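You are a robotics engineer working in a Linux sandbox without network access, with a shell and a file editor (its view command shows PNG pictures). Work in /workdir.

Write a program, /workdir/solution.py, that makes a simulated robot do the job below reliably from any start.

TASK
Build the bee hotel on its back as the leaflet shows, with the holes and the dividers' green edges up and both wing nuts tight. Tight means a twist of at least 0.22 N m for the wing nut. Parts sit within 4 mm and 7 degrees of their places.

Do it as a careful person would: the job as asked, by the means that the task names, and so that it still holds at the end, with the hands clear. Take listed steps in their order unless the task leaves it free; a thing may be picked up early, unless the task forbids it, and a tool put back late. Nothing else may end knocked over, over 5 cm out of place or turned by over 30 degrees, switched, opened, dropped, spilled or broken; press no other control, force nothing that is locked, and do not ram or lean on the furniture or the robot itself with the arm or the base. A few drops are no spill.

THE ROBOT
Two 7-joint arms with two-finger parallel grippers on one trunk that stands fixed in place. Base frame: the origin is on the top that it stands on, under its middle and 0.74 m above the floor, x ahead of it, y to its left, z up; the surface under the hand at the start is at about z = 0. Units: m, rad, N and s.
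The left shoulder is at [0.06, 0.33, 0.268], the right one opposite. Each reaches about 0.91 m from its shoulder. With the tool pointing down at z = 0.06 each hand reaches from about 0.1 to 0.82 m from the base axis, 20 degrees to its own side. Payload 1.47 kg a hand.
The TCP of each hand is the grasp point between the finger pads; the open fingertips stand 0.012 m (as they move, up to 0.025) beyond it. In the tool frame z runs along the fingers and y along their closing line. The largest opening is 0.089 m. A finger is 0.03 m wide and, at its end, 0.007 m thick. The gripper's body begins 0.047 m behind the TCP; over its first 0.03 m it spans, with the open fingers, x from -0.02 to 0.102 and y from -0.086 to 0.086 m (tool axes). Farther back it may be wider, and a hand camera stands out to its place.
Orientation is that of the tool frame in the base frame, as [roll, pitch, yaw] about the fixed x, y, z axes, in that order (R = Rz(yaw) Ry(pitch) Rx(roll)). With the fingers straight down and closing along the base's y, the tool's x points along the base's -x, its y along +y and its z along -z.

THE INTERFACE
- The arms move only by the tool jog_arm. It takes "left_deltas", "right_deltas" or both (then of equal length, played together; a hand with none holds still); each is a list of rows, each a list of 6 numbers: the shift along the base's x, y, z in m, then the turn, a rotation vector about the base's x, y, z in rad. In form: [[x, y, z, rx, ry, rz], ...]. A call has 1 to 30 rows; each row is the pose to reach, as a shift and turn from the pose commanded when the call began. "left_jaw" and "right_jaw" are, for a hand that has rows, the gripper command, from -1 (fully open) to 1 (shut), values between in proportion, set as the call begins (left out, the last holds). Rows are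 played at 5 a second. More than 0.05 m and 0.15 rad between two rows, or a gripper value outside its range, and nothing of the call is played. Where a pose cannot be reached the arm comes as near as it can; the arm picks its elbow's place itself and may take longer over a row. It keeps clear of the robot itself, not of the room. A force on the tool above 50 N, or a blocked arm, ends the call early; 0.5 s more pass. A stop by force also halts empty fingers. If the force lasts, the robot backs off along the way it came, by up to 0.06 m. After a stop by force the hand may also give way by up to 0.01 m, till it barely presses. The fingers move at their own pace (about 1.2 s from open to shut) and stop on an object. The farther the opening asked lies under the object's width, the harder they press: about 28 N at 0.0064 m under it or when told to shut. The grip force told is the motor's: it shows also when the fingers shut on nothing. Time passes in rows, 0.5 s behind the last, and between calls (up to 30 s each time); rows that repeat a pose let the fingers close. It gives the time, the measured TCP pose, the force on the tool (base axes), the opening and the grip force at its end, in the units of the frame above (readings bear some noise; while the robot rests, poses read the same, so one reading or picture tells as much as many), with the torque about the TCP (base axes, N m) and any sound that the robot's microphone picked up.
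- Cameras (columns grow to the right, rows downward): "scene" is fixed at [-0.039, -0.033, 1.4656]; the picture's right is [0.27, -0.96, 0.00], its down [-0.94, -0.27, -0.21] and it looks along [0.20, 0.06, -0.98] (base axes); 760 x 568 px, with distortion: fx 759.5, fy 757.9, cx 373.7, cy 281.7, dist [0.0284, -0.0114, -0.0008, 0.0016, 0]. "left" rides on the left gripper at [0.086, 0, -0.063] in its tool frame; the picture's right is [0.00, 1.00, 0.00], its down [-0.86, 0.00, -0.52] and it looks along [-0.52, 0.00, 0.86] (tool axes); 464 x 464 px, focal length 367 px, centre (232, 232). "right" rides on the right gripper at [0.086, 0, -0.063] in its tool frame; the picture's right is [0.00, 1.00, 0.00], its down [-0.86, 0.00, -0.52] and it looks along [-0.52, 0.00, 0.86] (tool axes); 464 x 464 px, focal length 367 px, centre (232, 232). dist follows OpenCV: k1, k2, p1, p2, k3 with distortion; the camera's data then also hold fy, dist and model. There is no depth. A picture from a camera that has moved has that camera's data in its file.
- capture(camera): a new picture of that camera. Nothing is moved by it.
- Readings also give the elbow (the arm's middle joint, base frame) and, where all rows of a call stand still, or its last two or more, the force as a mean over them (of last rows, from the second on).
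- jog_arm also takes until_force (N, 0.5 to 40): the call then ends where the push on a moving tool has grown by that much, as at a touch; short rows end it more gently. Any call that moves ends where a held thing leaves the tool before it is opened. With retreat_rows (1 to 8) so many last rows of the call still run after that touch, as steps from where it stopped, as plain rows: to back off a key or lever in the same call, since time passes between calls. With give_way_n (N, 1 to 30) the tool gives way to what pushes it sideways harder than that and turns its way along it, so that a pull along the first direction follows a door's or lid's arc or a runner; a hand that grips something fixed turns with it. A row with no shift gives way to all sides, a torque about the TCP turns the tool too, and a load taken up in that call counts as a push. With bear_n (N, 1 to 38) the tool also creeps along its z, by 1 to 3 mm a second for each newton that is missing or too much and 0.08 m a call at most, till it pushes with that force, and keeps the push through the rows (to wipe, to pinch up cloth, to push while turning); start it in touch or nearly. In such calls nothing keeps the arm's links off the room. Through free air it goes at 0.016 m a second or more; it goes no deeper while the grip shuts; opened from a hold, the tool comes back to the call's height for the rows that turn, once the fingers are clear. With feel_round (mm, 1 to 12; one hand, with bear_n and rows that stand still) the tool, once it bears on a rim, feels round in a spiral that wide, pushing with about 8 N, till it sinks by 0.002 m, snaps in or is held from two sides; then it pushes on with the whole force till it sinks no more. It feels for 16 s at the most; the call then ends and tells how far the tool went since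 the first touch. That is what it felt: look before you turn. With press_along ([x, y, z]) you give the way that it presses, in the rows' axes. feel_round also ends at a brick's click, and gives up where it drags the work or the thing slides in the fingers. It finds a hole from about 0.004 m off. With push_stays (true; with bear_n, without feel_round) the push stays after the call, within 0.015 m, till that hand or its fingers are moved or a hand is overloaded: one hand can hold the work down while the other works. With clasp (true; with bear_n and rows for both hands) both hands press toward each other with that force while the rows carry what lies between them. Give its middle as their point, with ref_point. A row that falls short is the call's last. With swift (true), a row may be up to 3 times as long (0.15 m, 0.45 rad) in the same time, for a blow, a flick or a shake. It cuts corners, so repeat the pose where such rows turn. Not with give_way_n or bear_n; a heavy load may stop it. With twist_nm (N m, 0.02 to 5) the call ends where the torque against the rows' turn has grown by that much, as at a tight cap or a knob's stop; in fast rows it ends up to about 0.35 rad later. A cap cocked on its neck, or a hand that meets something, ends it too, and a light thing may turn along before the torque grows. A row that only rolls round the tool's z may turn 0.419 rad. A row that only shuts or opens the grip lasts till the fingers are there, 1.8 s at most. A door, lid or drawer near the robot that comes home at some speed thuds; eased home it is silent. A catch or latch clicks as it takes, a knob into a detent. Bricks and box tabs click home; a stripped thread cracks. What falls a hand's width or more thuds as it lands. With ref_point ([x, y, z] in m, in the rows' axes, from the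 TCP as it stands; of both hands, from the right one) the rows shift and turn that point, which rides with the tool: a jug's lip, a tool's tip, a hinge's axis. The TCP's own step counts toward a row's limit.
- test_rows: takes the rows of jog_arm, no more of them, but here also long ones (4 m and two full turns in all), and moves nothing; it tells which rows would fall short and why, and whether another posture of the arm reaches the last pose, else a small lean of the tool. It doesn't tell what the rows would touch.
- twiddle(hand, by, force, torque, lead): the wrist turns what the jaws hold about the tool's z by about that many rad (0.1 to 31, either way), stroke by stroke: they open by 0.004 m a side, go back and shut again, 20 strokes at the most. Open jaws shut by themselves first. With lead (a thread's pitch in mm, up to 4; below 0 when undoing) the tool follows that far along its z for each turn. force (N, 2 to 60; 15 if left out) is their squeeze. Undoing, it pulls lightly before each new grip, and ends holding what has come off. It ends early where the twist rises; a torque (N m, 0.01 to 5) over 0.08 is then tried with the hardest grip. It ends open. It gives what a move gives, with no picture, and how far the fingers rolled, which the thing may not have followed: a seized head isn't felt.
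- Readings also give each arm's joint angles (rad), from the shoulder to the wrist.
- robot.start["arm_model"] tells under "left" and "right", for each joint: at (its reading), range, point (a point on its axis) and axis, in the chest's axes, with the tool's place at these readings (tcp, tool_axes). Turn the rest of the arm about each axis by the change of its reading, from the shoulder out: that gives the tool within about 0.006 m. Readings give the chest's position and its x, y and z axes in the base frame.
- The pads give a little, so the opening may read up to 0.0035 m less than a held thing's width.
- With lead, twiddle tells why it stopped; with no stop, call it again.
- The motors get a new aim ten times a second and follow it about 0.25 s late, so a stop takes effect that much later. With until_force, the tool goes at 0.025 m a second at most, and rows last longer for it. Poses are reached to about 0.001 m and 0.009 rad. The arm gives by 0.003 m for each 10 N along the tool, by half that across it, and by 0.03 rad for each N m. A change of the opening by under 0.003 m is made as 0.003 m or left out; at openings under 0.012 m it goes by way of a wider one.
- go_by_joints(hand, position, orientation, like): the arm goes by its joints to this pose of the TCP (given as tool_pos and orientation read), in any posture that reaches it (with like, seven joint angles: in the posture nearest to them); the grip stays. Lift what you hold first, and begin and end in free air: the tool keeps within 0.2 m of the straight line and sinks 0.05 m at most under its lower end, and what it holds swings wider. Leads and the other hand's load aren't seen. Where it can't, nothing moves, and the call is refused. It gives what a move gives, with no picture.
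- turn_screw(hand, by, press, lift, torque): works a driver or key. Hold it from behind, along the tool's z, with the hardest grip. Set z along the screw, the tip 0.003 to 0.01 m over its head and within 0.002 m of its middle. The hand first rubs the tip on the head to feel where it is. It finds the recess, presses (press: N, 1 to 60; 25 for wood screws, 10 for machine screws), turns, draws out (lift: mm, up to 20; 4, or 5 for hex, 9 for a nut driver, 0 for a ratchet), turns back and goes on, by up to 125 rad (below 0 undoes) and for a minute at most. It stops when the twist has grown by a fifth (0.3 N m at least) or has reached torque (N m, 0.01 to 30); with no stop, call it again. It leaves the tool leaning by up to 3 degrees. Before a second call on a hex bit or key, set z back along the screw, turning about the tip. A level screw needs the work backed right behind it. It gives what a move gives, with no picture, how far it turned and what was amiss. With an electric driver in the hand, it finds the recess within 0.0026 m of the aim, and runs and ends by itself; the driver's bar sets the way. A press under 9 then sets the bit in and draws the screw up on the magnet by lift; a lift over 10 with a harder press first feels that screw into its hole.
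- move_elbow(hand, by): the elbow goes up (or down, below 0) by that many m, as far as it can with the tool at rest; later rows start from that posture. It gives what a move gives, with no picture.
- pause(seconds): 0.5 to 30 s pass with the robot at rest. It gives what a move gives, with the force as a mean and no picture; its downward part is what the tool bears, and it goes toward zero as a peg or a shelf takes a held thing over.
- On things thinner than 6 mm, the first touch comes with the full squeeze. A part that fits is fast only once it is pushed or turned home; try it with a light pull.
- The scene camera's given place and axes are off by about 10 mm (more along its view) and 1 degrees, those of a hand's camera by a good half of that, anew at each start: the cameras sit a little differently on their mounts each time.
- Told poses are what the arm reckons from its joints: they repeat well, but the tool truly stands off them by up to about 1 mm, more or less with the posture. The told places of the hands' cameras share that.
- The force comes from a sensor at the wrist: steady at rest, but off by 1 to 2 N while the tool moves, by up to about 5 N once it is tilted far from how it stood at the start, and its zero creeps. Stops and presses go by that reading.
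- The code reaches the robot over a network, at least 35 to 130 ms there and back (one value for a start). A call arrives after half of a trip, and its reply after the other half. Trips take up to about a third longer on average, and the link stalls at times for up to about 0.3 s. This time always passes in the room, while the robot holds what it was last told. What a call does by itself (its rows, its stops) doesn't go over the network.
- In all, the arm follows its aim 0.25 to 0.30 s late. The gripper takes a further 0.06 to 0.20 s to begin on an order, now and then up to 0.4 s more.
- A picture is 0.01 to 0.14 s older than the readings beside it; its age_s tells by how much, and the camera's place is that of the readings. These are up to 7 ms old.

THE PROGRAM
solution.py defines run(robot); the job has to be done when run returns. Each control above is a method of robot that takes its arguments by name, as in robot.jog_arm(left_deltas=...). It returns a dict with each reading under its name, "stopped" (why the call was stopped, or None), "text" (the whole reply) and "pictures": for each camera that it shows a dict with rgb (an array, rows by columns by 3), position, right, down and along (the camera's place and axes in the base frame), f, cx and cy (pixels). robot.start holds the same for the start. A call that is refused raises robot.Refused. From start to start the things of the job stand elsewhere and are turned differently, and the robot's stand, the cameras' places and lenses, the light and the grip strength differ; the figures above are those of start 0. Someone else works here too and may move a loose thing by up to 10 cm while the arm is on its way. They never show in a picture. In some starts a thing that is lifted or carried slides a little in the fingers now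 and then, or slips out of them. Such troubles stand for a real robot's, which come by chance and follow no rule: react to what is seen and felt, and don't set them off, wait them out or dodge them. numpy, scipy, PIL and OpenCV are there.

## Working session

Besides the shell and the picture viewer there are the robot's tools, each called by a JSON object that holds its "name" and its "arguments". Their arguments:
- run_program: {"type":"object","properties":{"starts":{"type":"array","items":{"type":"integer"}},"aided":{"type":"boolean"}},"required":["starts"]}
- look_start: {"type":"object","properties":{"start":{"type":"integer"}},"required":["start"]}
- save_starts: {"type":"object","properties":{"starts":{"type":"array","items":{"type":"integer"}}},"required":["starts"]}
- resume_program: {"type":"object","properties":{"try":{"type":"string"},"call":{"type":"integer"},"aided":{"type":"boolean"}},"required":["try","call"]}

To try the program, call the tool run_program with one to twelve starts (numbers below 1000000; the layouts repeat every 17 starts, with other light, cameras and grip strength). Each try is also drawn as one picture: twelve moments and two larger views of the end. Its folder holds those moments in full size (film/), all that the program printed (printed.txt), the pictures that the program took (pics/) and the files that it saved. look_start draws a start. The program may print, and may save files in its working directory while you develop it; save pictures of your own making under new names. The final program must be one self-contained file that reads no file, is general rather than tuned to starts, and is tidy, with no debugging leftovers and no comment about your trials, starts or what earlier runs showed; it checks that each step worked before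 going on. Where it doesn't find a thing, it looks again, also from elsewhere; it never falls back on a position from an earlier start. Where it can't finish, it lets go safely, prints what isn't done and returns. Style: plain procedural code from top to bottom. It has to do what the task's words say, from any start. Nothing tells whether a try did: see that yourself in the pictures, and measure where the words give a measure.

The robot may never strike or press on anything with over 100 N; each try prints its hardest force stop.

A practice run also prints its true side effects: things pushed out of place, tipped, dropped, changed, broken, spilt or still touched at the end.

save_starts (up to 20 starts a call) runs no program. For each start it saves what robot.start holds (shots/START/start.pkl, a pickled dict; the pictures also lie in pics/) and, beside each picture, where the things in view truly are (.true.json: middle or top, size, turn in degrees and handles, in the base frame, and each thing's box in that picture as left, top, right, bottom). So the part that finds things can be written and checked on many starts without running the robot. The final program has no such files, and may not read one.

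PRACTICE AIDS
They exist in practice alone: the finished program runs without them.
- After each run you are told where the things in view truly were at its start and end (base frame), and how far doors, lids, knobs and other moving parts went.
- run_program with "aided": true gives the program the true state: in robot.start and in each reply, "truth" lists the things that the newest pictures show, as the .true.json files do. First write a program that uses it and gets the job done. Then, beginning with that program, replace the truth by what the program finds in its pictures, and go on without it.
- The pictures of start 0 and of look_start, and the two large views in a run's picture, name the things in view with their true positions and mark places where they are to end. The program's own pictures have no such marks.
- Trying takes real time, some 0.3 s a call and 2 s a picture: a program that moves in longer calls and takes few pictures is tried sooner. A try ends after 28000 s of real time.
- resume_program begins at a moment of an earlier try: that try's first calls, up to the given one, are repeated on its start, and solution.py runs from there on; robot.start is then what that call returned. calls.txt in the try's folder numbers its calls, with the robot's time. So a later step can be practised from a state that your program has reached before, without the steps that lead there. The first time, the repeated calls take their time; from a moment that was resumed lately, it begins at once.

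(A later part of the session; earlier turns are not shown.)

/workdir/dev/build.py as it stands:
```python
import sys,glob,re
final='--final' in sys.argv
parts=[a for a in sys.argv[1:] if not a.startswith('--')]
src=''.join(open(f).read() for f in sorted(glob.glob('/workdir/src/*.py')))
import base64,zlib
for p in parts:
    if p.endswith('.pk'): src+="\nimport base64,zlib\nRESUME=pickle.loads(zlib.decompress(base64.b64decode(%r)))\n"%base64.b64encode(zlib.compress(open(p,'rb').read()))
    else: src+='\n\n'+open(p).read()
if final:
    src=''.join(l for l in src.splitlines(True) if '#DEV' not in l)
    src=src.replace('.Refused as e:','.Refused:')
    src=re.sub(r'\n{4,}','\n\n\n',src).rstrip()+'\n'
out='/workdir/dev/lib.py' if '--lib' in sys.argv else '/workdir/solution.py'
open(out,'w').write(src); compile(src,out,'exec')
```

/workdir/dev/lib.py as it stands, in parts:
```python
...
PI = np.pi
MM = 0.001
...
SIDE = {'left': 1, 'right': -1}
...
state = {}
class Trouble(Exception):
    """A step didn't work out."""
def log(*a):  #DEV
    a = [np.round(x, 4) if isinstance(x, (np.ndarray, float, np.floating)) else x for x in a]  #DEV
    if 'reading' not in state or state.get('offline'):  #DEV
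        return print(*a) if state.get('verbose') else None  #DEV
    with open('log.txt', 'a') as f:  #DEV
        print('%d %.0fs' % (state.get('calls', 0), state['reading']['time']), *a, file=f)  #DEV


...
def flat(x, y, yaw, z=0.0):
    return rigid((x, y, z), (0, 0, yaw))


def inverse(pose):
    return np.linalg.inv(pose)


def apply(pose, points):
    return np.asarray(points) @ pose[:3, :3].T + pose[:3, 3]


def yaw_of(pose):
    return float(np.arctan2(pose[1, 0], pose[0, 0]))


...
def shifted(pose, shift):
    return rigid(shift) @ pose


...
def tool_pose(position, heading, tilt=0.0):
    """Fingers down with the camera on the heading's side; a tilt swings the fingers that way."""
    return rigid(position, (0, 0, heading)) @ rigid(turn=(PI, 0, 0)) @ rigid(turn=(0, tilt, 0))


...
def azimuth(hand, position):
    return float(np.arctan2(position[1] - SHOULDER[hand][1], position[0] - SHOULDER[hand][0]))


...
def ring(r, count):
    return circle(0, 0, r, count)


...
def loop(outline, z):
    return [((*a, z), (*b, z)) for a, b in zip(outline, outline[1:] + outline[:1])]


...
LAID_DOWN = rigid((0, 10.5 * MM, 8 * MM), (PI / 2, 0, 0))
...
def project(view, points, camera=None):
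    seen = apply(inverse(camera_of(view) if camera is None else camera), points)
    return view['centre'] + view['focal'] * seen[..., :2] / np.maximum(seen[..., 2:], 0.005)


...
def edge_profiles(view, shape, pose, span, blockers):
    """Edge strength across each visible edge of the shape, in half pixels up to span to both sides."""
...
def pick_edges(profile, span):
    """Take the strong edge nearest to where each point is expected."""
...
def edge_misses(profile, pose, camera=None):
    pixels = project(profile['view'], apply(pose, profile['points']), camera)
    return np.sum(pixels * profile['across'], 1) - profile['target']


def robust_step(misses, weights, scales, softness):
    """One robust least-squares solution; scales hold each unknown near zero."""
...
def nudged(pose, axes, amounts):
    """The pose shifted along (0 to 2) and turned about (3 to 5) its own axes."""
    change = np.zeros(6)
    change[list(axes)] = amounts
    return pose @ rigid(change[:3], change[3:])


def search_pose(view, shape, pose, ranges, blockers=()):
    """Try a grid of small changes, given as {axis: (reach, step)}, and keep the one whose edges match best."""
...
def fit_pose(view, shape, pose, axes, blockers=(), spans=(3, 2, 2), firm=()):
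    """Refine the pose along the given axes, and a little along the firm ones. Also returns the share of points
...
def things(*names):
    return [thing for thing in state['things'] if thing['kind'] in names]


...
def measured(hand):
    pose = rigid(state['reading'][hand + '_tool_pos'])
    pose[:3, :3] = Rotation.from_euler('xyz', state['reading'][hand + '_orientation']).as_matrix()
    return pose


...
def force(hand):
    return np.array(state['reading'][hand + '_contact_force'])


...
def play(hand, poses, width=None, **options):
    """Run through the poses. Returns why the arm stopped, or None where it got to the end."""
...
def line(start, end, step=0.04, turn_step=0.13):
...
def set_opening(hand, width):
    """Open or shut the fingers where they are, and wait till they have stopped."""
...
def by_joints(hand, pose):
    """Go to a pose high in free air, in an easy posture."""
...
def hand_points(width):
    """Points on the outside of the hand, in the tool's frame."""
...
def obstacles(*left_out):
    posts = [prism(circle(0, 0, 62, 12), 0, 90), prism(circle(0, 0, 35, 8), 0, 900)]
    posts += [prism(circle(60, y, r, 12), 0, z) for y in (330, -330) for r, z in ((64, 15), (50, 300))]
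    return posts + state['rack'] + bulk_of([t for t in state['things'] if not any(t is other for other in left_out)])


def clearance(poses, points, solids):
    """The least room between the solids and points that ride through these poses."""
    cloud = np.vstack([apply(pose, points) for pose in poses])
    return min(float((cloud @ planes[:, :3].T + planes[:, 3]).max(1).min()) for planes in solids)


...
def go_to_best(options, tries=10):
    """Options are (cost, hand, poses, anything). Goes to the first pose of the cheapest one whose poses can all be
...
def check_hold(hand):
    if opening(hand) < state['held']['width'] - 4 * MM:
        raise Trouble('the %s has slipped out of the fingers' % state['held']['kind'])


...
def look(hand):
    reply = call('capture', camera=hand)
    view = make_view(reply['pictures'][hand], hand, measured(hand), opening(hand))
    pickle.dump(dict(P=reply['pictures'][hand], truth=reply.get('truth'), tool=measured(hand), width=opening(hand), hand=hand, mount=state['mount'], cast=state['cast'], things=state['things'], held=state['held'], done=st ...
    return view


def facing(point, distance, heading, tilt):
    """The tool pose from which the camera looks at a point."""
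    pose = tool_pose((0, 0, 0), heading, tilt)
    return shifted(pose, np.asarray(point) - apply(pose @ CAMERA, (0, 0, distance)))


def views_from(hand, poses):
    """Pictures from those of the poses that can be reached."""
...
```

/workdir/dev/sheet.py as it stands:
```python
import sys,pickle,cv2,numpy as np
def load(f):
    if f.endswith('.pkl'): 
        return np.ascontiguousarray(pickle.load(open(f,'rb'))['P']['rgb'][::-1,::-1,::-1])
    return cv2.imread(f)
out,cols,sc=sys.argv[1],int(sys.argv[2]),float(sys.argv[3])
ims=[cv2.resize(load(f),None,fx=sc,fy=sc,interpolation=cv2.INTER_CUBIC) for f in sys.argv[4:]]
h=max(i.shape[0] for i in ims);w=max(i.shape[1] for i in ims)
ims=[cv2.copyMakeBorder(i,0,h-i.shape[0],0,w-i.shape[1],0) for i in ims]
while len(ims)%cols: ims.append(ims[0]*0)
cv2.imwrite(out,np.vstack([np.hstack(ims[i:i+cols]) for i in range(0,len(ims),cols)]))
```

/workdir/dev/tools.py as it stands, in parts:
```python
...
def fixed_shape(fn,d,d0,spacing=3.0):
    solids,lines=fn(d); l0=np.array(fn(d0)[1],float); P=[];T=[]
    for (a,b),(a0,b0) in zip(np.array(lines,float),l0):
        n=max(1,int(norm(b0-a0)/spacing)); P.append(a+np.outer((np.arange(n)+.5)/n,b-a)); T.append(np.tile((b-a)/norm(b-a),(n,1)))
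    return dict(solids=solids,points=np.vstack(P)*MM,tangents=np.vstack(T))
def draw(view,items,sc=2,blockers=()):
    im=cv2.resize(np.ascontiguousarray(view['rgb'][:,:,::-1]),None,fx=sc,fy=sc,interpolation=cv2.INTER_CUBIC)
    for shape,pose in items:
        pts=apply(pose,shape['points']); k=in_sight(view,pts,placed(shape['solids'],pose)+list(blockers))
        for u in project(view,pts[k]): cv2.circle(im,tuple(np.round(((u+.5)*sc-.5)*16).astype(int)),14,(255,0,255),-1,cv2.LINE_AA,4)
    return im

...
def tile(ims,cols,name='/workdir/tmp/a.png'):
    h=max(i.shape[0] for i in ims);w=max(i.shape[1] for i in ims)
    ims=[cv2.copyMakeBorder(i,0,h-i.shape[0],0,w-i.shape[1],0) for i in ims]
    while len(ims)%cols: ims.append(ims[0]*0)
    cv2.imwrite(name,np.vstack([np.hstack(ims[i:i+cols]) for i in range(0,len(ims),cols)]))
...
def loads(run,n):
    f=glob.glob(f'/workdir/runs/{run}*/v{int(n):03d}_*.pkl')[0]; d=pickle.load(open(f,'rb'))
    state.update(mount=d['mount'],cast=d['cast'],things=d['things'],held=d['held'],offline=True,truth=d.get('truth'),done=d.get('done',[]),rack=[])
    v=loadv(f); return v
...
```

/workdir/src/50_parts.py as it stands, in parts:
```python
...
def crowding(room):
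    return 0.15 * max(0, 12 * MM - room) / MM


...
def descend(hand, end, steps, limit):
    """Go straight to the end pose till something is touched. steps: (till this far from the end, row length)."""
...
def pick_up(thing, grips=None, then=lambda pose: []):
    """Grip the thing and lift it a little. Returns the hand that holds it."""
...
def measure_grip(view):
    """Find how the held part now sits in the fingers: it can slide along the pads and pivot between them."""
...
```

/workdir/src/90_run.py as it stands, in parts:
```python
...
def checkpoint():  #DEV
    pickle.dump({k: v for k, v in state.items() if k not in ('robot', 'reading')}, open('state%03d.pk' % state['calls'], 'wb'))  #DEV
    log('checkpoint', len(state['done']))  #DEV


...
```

{"name": "resume_program", "arguments": {"try": "010_start0", "call": 295, "aided": true}}

```text
start 0: the program ran to its end; ended at 451 s after 29 calls; force stops 0; side effects: none; picture: runs/011_start0/film.png
truly, at the start (base frame, m): hotel case middle [0.408, 0.051, 0.053], turned -87.0 degrees; long divider middle [0.318, 0.35, 0.039], turned -90.0 degrees; short divider middle [0.242, 0.35, 0.039], turned -90.0 degrees; short divider middle [0.28, 0.35, 0.039], turned -90.0 degrees; drilled block middle [0.203, 0.121, 0.033], turned 138.0 degrees; drilled block middle [0.512, -0.115, 0.033], turned -31.0 degrees; drilled log middle [0.254, -0.283, 0.033], turned -4.0 degrees; drilled log middle [0.364, -0.208, 0.033], turned -82.0 degrees; cane bundle middle [0.272, -0.195, 0.033], turned 85.0 degrees; cane bundle middle [0.147, -0.131, 0.033], turned -136.0 degrees; mesh guard middle [0.45, 0.432, 0.01], turned 97.0 degrees; wing nut middle [0.217, -0.047, 0.008], turned -136.0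 degrees; wing nut middle [0.312, -0.359, 0.008], turned 93.0 degrees
truly, at the end (base frame, m): hotel case middle [0.407, 0.051, 0.053], turned -87.0 degrees; long divider middle [0.376, 0.05, 0.041], turned 93.0 degrees; short divider middle [0.377, 0.022, 0.041], turned 3.0 degrees; short divider middle [0.374, 0.078, 0.041], turned 3.0 degrees; drilled block middle [0.352, -0.008, 0.041], turned 92.0 degrees; drilled block middle [0.401, 0.108, 0.041], turned -88.0 degrees; drilled log middle [0.346, 0.104, 0.041], turned -34.0 degrees; drilled log middle [0.406, -0.004, 0.041], turned -153.0 degrees; cane bundle middle [0.348, 0.048, 0.041], turned 87.0 degrees; cane bundle middle [0.404, 0.052, 0.041], turned -81.0 degrees; mesh guard middle [0.376, 0.049, 0.086], turned -87.0 degrees; wing nut middle [0.217, -0.047, 0.008], turned -136.0 degrees; wing nut middle [0.397, -0.015, 0.092], turned 129.0 degrees; leaflet middle [0.659, 0.16, 0.133], turned -88.0 degrees
Not finished: stop here
```

```bash
cd /workdir; cut -c1-330 runs/011_start0/log.txt | sed "s/'size.*'yaw'/yaw/"; python3 dev/build.py --lib; python3 dev/tools.py 011 4 0.8 $(ls runs/011_start0/v*pkl | tail -8 | sed 's/.*\/v//;s/_.*//'); ls runs/011_start0/*.pk
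```

```text
295 413s checkpoint 10
300 423s pick lying nut right cost 0.4026 at [ 0.3119 -0.3585] lean 0.0
301 423s      seen lying nut 0.8795 1.0 [ 0.3122 -0.3588] 1.6208
301 423s      seen standing nut 0.6164 0.3271 [ 0.3115 -0.3553] 0.9017
301 423s      seen standing nut 0.4195 0.2858 [ 0.3175 -0.3731] 2.3967
304 426s    near 0.032 1.0 [-0.0457  0.0466] -0.0015 TRUE [-0.1 -0.2  0. ] yaw 0.2 tilt 90
306 429s    near 0 1.0 [ 0.0382 -0.0199] 0.0055 TRUE [-0.2 -0.2  0. ] yaw -0.1 tilt 90
308 431s    width 0.0377 force [0.2 0.1 0. ]
310 433s    in hand 1.0 [-0.3 -0.1  0.9] [-0.   0.5 -0.5] width 0.0377 TRUE [ 0.8 -0.1  0.2] yaw -0.2 tilt 90
312 437s stud option 0.2656 [-1.614, 1.85, 0.962, 2.787, -1.178, 0.143, -1.042]
313 437s    in hand 0.6973 [ 2.6  0.  -3.5] [0.  3.8 0. ] width 0.0377 TRUE [ 0.3  2.4 -1.7] yaw 0.0 tilt 1
313 437s    case 0.8699 [-1.1916  0.7899] -0.1043 TRUE [-1.1 -2.   0.5] yaw 0.2 tilt 0
315 439s    in hand 0.751 [-3.3  0.   2.7] [ 0.  -3.3  0. ] width 0.0377 TRUE [0.2 0.  1.3] yaw -0.0 tilt 5
315 439s    case 0.9243 [-0.8815  0.1693] 0.0477 TRUE [-1.2 -2.9  0.5] yaw 0.1 tilt 0
316 441s    stop: stopped in row 2 (right hand): the arm was blocked (forearm on something outside); the commanded pose is now t
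317 441s    in hand 0.7551 [ 2.8 -0.  -2.6] [0.  3.2 0. ] width 0.0377 TRUE [ 0.7  2.3 -1.6] yaw -0.1 tilt 2
317 441s    case 0.8677 [-0.2828 -0.0286] 0.0474 TRUE [-1.2 -3.2  0.5] yaw 0.1 tilt 0
318 443s checkpoint 10
319 445s    stop: stopped in row 10 (right hand): the force on the tool changed by as much as was asked; the commanded pose now 
319 445s    on stud [ 0.2013 -0.0239 -2.4468] [ 2.8 -1.1  1.7]
320 445s    in hand 0.7524 [-2.7 -0.   2.3] [ 0.  -3.1  0. ] width 0.0377 TRUE [-0.   0.6  0.7] yaw -0.2 tilt 4
320 445s checkpoint 10
322 447s [{'name': 'wing nut', 'centre': [0.217, -0.047, 0.008], yaw: 129.0, 'tilt': 76, 'foot_top_z': [0.073, 0.111]}]
324 450s [{'name': 'wing nut', 'centre': [0.217, -0.047, 0.008], yaw: 129.0, 'tilt': 76, 'foot_top_z': [0.073, 0.111]}]
runs/011_start0/state295.pk
runs/011_start0/state318.pk
runs/011_start0/state320.pk
```

View /workdir/tmp/a.png

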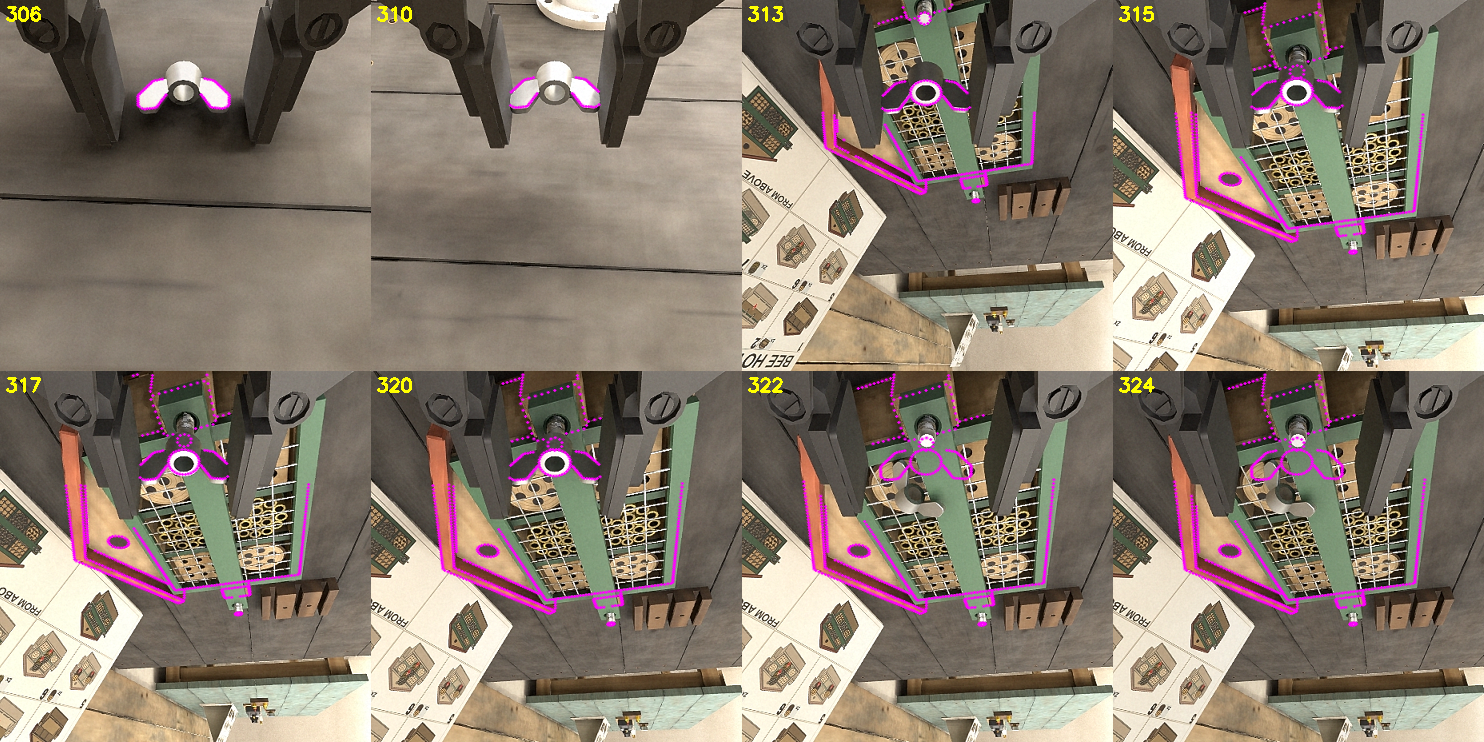

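```bash
cd /workdir; cat > src/60_nuts.py <<'E'
# ---------------------------------------------------------------- the wing nuts

def stand_nut_up(nut):
    """Take a lying nut by its wing tips, tip it up at a free spot till it can only settle on its base, and let go."""
    hand = pick_up(nut)
    measure_grip(look(hand))
    held, options, solids = state['held'], [], obstacles()
    upright = held['grip'] @ LAID_DOWN
    for x in (0.36, 0.42, 0.48):
        for y in np.array([0.34, 0.4, 0.46]) * SIDE[hand]:
            heading = azimuth(hand, (x, y)) - SIDE[hand] * 1.4
            pose = tool_pose((0, 0, 0), heading, 1.22)
            base = apply(pose @ upright, np.c_[ring(8, 24), np.zeros(24)] * MM)
            pose = shifted(pose, (x - base[:, 0].mean(), y - base[:, 1].mean(), -base[:, 2].min()))
            above = tool_pose((x, y, 0.2), heading)
            stations = [above, shifted(pose, (0, 0, 0.08)), pose]
            room = clearance([p for a, b in zip(stations, stations[1:]) for p in line(a, b)], hand_points(0.07), solids)
            options.append((crowding(room - 0.05) + 3 * np.hypot(x - 0.45, abs(y) - 0.4), hand, stations, flat(x, y, heading + PI / 2)))
    option = go_to_best(options)
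    if option is None:
        raise Trouble('there is no free spot to stand a wing nut up')
    above, over, pose = option[2]
    by_joints(hand, above)
    log('stand at', option[3][:2, 3], option[0], state['reading'][hand + '_joint angles'])  #DEV
    play(hand, line(above, over) + line(over, shifted(pose, (0, 0, 0.008)), 0.015))
    log('   tilted', state['reading'][hand + '_joint angles'], state['reading'][hand + '_elbow'])  #DEV
    descend(hand, shifted(pose, (0, 0, -MM)), [(0, MM)], 3)
    log('   set down', (measured(hand) - pose)[:3, 3] / MM, force(hand))  #DEV
    check_hold(hand)
    look(hand)  #DEV
    set_opening(hand, 0.06)
    state['held'] = None
    look(hand)  #DEV
    state['things'].append({'kind': 'standing nut', 'pose': option[3]})
    play(hand, line(state['aim'][hand], over, 0.02) + line(over, above))
    checkpoint()  #DEV
    p = option[3]
    for d, hd, t in [(0.2, 0, 0.5), (0.2, 0, 0), (0.14, 0, 0), (0.17, 0.8, 0.2), (0.17, 1.57, 0)]:
        for v in views_from(hand, [facing(p[:3, 3], d, yaw_of(p) - PI / 2 + SIDE[hand] * hd, t)]):
            log([t for t in state['truth'] if 'nut' in t['name']])
    raise Trouble('stop here')


def fit_nut(stud):
    stand_nut_up(things('lying nut')[0])


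E
python3 dev/build.py runs/010_start0/state295.pk
```

```text
(no output)
```

{"name": "resume_program", "arguments": {"try": "010_start0", "call": 295, "aided": true}}

```text
start 0: the program ran to its end; ended at 457 s after 39 calls; force stops 0; side effects: none; picture: runs/012_start0/film.png
truly, at the start (base frame, m): hotel case middle [0.408, 0.051, 0.053], turned -87.0 degrees; long divider middle [0.318, 0.35, 0.039], turned -90.0 degrees; short divider middle [0.242, 0.35, 0.039], turned -90.0 degrees; short divider middle [0.28, 0.35, 0.039], turned -90.0 degrees; drilled block middle [0.203, 0.121, 0.033], turned 138.0 degrees; drilled block middle [0.512, -0.115, 0.033], turned -31.0 degrees; drilled log middle [0.254, -0.283, 0.033], turned -4.0 degrees; drilled log middle [0.364, -0.208, 0.033], turned -82.0 degrees; cane bundle middle [0.272, -0.195, 0.033], turned 85.0 degrees; cane bundle middle [0.147, -0.131, 0.033], turned -136.0 degrees; mesh guard middle [0.45, 0.432, 0.01], turned 97.0 degrees; wing nut middle [0.217, -0.047, 0.008], turned -136.0 degrees; wing nut middle [0.312, -0.359, 0.008], turned 93.0 degrees
truly, at the end (base frame, m): hotel case middle [0.407, 0.051, 0.053], turned -87.0 degrees; long divider middle [0.376, 0.05, 0.041], turned 93.0 degrees; short divider middle [0.377, 0.022, 0.041], turned 3.0 degrees; short divider middle [0.374, 0.078, 0.041], turned 3.0 degrees; drilled block middle [0.352, -0.008, 0.041], turned 92.0 degrees; drilled block middle [0.401, 0.108, 0.041], turned -88.0 degrees; drilled log middle [0.346, 0.104, 0.041], turned -34.0 degrees; drilled log middle [0.406, -0.004, 0.041], turned -153.0 degrees; cane bundle middle [0.348, 0.048, 0.041], turned 87.0 degrees; cane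 bundle middle [0.404, 0.052, 0.041], turned -81.0 degrees; mesh guard middle [0.376, 0.049, 0.086], turned -87.0 degrees; wing nut middle [0.217, -0.047, 0.008], turned -136.0 degrees; wing nut middle [0.479, -0.401, 0.01], turned 161.0 degrees
Not finished: stop here
```

```bash
cd /workdir; cut -c1-330 runs/012_start0/log.txt | sed "s/'size'[^y]*'yaw'/yaw/" | grep -v seen; python3 dev/sheet.py tmp/a.png 4 0.82 $(ls runs/012_start0/v*pkl | tail -8); ls runs/012_start0/*.pk
```

```text
295 413s checkpoint 10
300 423s pick lying nut right cost 0.4026 at [ 0.3119 -0.3585] lean 0.0
304 426s    near 0.032 1.0 [0.2264 0.0416] 0.0022 TRUE [-0.3 -0.4  0. ] yaw 0.0 tilt 90
306 429s    near 0 1.0 [-0.1706  0.1393] 0.0046 TRUE [-0.2 -0.2  0. ] yaw -0.2 tilt 90
308 431s    width 0.0377 force [-0.1 -0.1  0.3]
310 433s    in hand 1.0 [-0.   0.   0.6] [-0.   0.4  0.5] width 0.0377 TRUE [ 0.2 -0.4  0.5] yaw 0.4 tilt 90
313 436s    by_joints refused it found no way there; nothing moved
313 436s stand at [ 0.48 -0.4 ] 0.09 [-1.73, 0.799, 1.829, 2.189, -0.801, 1.318, -0.777]
314 440s    tilted [-2.004, 1.772, 1.248, 2.169, -0.674, 1.0, -1.518] [-0.014, -0.6091, 0.1929]
315 442s    set down [-0.1912  0.1878 -0.4794] [ 1.8 -0.9  1.7]
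319 448s checkpoint 10
322 449s [{'name': 'wing nut', 'centre': [0.217, -0.047, 0.008], yaw: -136.0, 'tilt': 90, 'foot_top_z': [0.0, 0.016]}, {'name': 'wing nut', 'centre': [0.479, -0.401, 0.01], 'size': [0.038, 0.016, 0.021], 'yaw': 161.0, 'tilt': 0, 'foot_top_z': [0.0, 0.021]}]
325 451s [{'name': 'wing nut', 'centre': [0.217, -0.047, 0.008], yaw: -136.0, 'tilt': 90, 'foot_top_z': [0.0, 0.016]}, {'name': 'wing nut', 'centre': [0.479, -0.401, 0.01], 'size': [0.038, 0.016, 0.021], 'yaw': 161.0, 'tilt': 0, 'foot_top_z': [0.0, 0.021]}]
328 452s [{'name': 'wing nut', 'centre': [0.217, -0.047, 0.008], yaw: -136.0, 'tilt': 90, 'foot_top_z': [0.0, 0.016]}, {'name': 'wing nut', 'centre': [0.479, -0.401, 0.01], 'size': [0.038, 0.016, 0.021], 'yaw': 161.0, 'tilt': 0, 'foot_top_z': [0.0, 0.021]}]
331 455s [{'name': 'wing nut', 'centre': [0.217, -0.047, 0.008], yaw: -136.0, 'tilt': 90, 'foot_top_z': [0.0, 0.016]}, {'name': 'wing nut', 'centre': [0.479, -0.401, 0.01], 'size': [0.038, 0.016, 0.021], 'yaw': 161.0, 'tilt': 0, 'foot_top_z': [0.0, 0.021]}]
334 457s [{'name': 'wing nut', 'centre': [0.217, -0.047, 0.008], yaw: -136.0, 'tilt': 90, 'foot_top_z': [0.0, 0.016]}, {'name': 'wing nut', 'centre': [0.479, -0.401, 0.01], 'size': [0.038, 0.016, 0.021], 'yaw': 161.0, 'tilt': 0, 'foot_top_z': [0.0, 0.021]}]
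runs/012_start0/state295.pk
runs/012_start0/state319.pk
```

View /workdir/tmp/a.png

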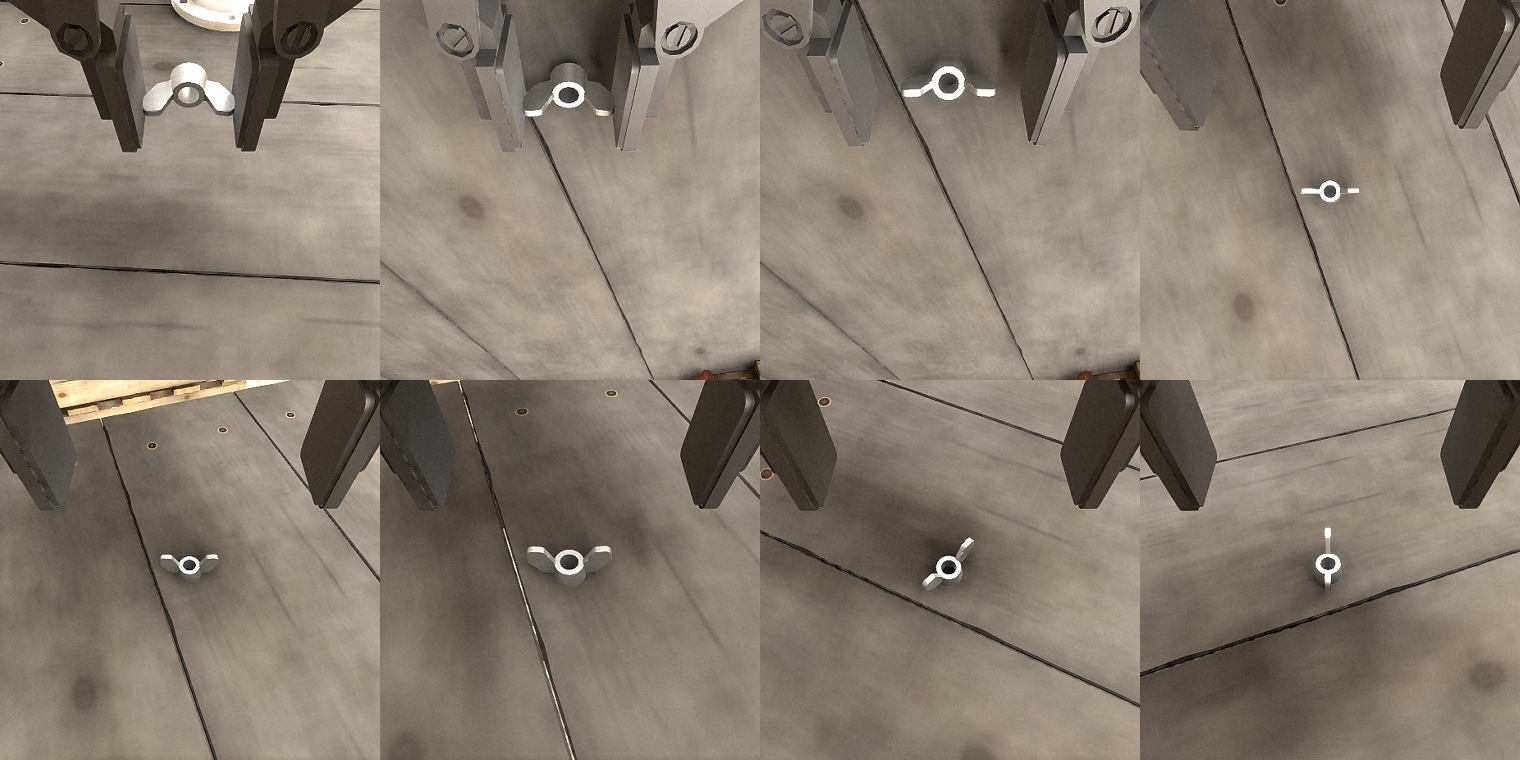

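```bash
cd /workdir; cat > tmp/o.py <<'E'
import sys; sys.path.insert(0,'/workdir/dev')
from tools import *
vs=[loads('012',n) for n in (318,322,325,328,331,334)]
def fn(d):
    lines=loop(ring(d['ro'],20),d['z'])+loop(ring(d['ri'],16),d['z'])
    for s in(1,-1):
        for y in (d['t'],-d['t']): lines+=[((s*11,y,d['zt']-.6),(s*16,y,d['zt']))]
        lines+=[((s*d['xo'],-1.5,d['zo']),(s*d['xo'],1.5,d['zo']))]
    return [],lines
d0=dict(ro=6.5,ri=4.2,z=11,t=1.5,zt=21,xo=18.3,zo=19.3); keys=list(d0); d=dict(d0)
p=flat(.479,-.401,np.radians(161))
sh=fixed_shape(fn,d,d0,1.)
p=search_pose(vs[3],sh,p,{0:(.003,.0005),1:(.003,.0005),5:(.05,.01)})
for span in (4,3,2,2):
    sh=fixed_shape(fn,d,d0,1.)
    prs=[pick_edges(edge_profiles(v,sh,p,span,()),span) for v in vs]
    def mis(c):
        dd={k:d[k]+c[3+i]*1e3 for i,k in enumerate(keys)}; pts=fixed_shape(fn,dd,d0,1.)['points']
        return np.concatenate([edge_misses(dict(q,points=pts[q['index']]),nudged(p,(0,1,5),c[:3])) for q in prs])
    c=robust_step(mis,np.concatenate([q['weight'] for q in prs]),[.004,.004,.1]+[.001]*len(keys),span*.6)
    p=nudged(p,(0,1,5),c[:3]); d={k:d[k]+c[3+i]*1e3 for i,k in enumerate(keys)}
print({k:round(float(x),2) for k,x in d.items()},p[:2,3])
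sh=fixed_shape(fn,d,d0,1.); ims=[]
for v in vs:
    q,s=fit_pose(v,sh,p,(0,1,5)); print(round(s,2),((inverse(p)@q)[:2,3]*1e3).round(2),np.degrees(yaw_of(inverse(p)@q)).round(1))
    u=(project(v,apply(p,(0,0,.012)))*5).astype(int); im=draw(v,[(sh,q)],5); ims.append(im[max(0,u[1]-200):u[1]+200,u[0]-250:u[0]+250][::-1,::-1])
tile(ims,3)
E
python3 dev/build.py --lib; python3 tmp/o.py
```

```text
{'ro': 6.92, 'ri': 4.21, 'z': 10.02, 't': 1.47, 'zt': 20.43, 'xo': 17.91, 'zo': 18.99} [ 0.4796714  -0.40041919]
0.94 [-0.04 -0.06] -0.0
0.98 [-0.02  0.06] 0.0
1.0 [ 0.1  -0.03] -0.1
0.96 [0.2  0.07] 0.2
0.96 [-0.08 -0.04] 0.0
0.92 [-0.23  0.06] 0.0
```

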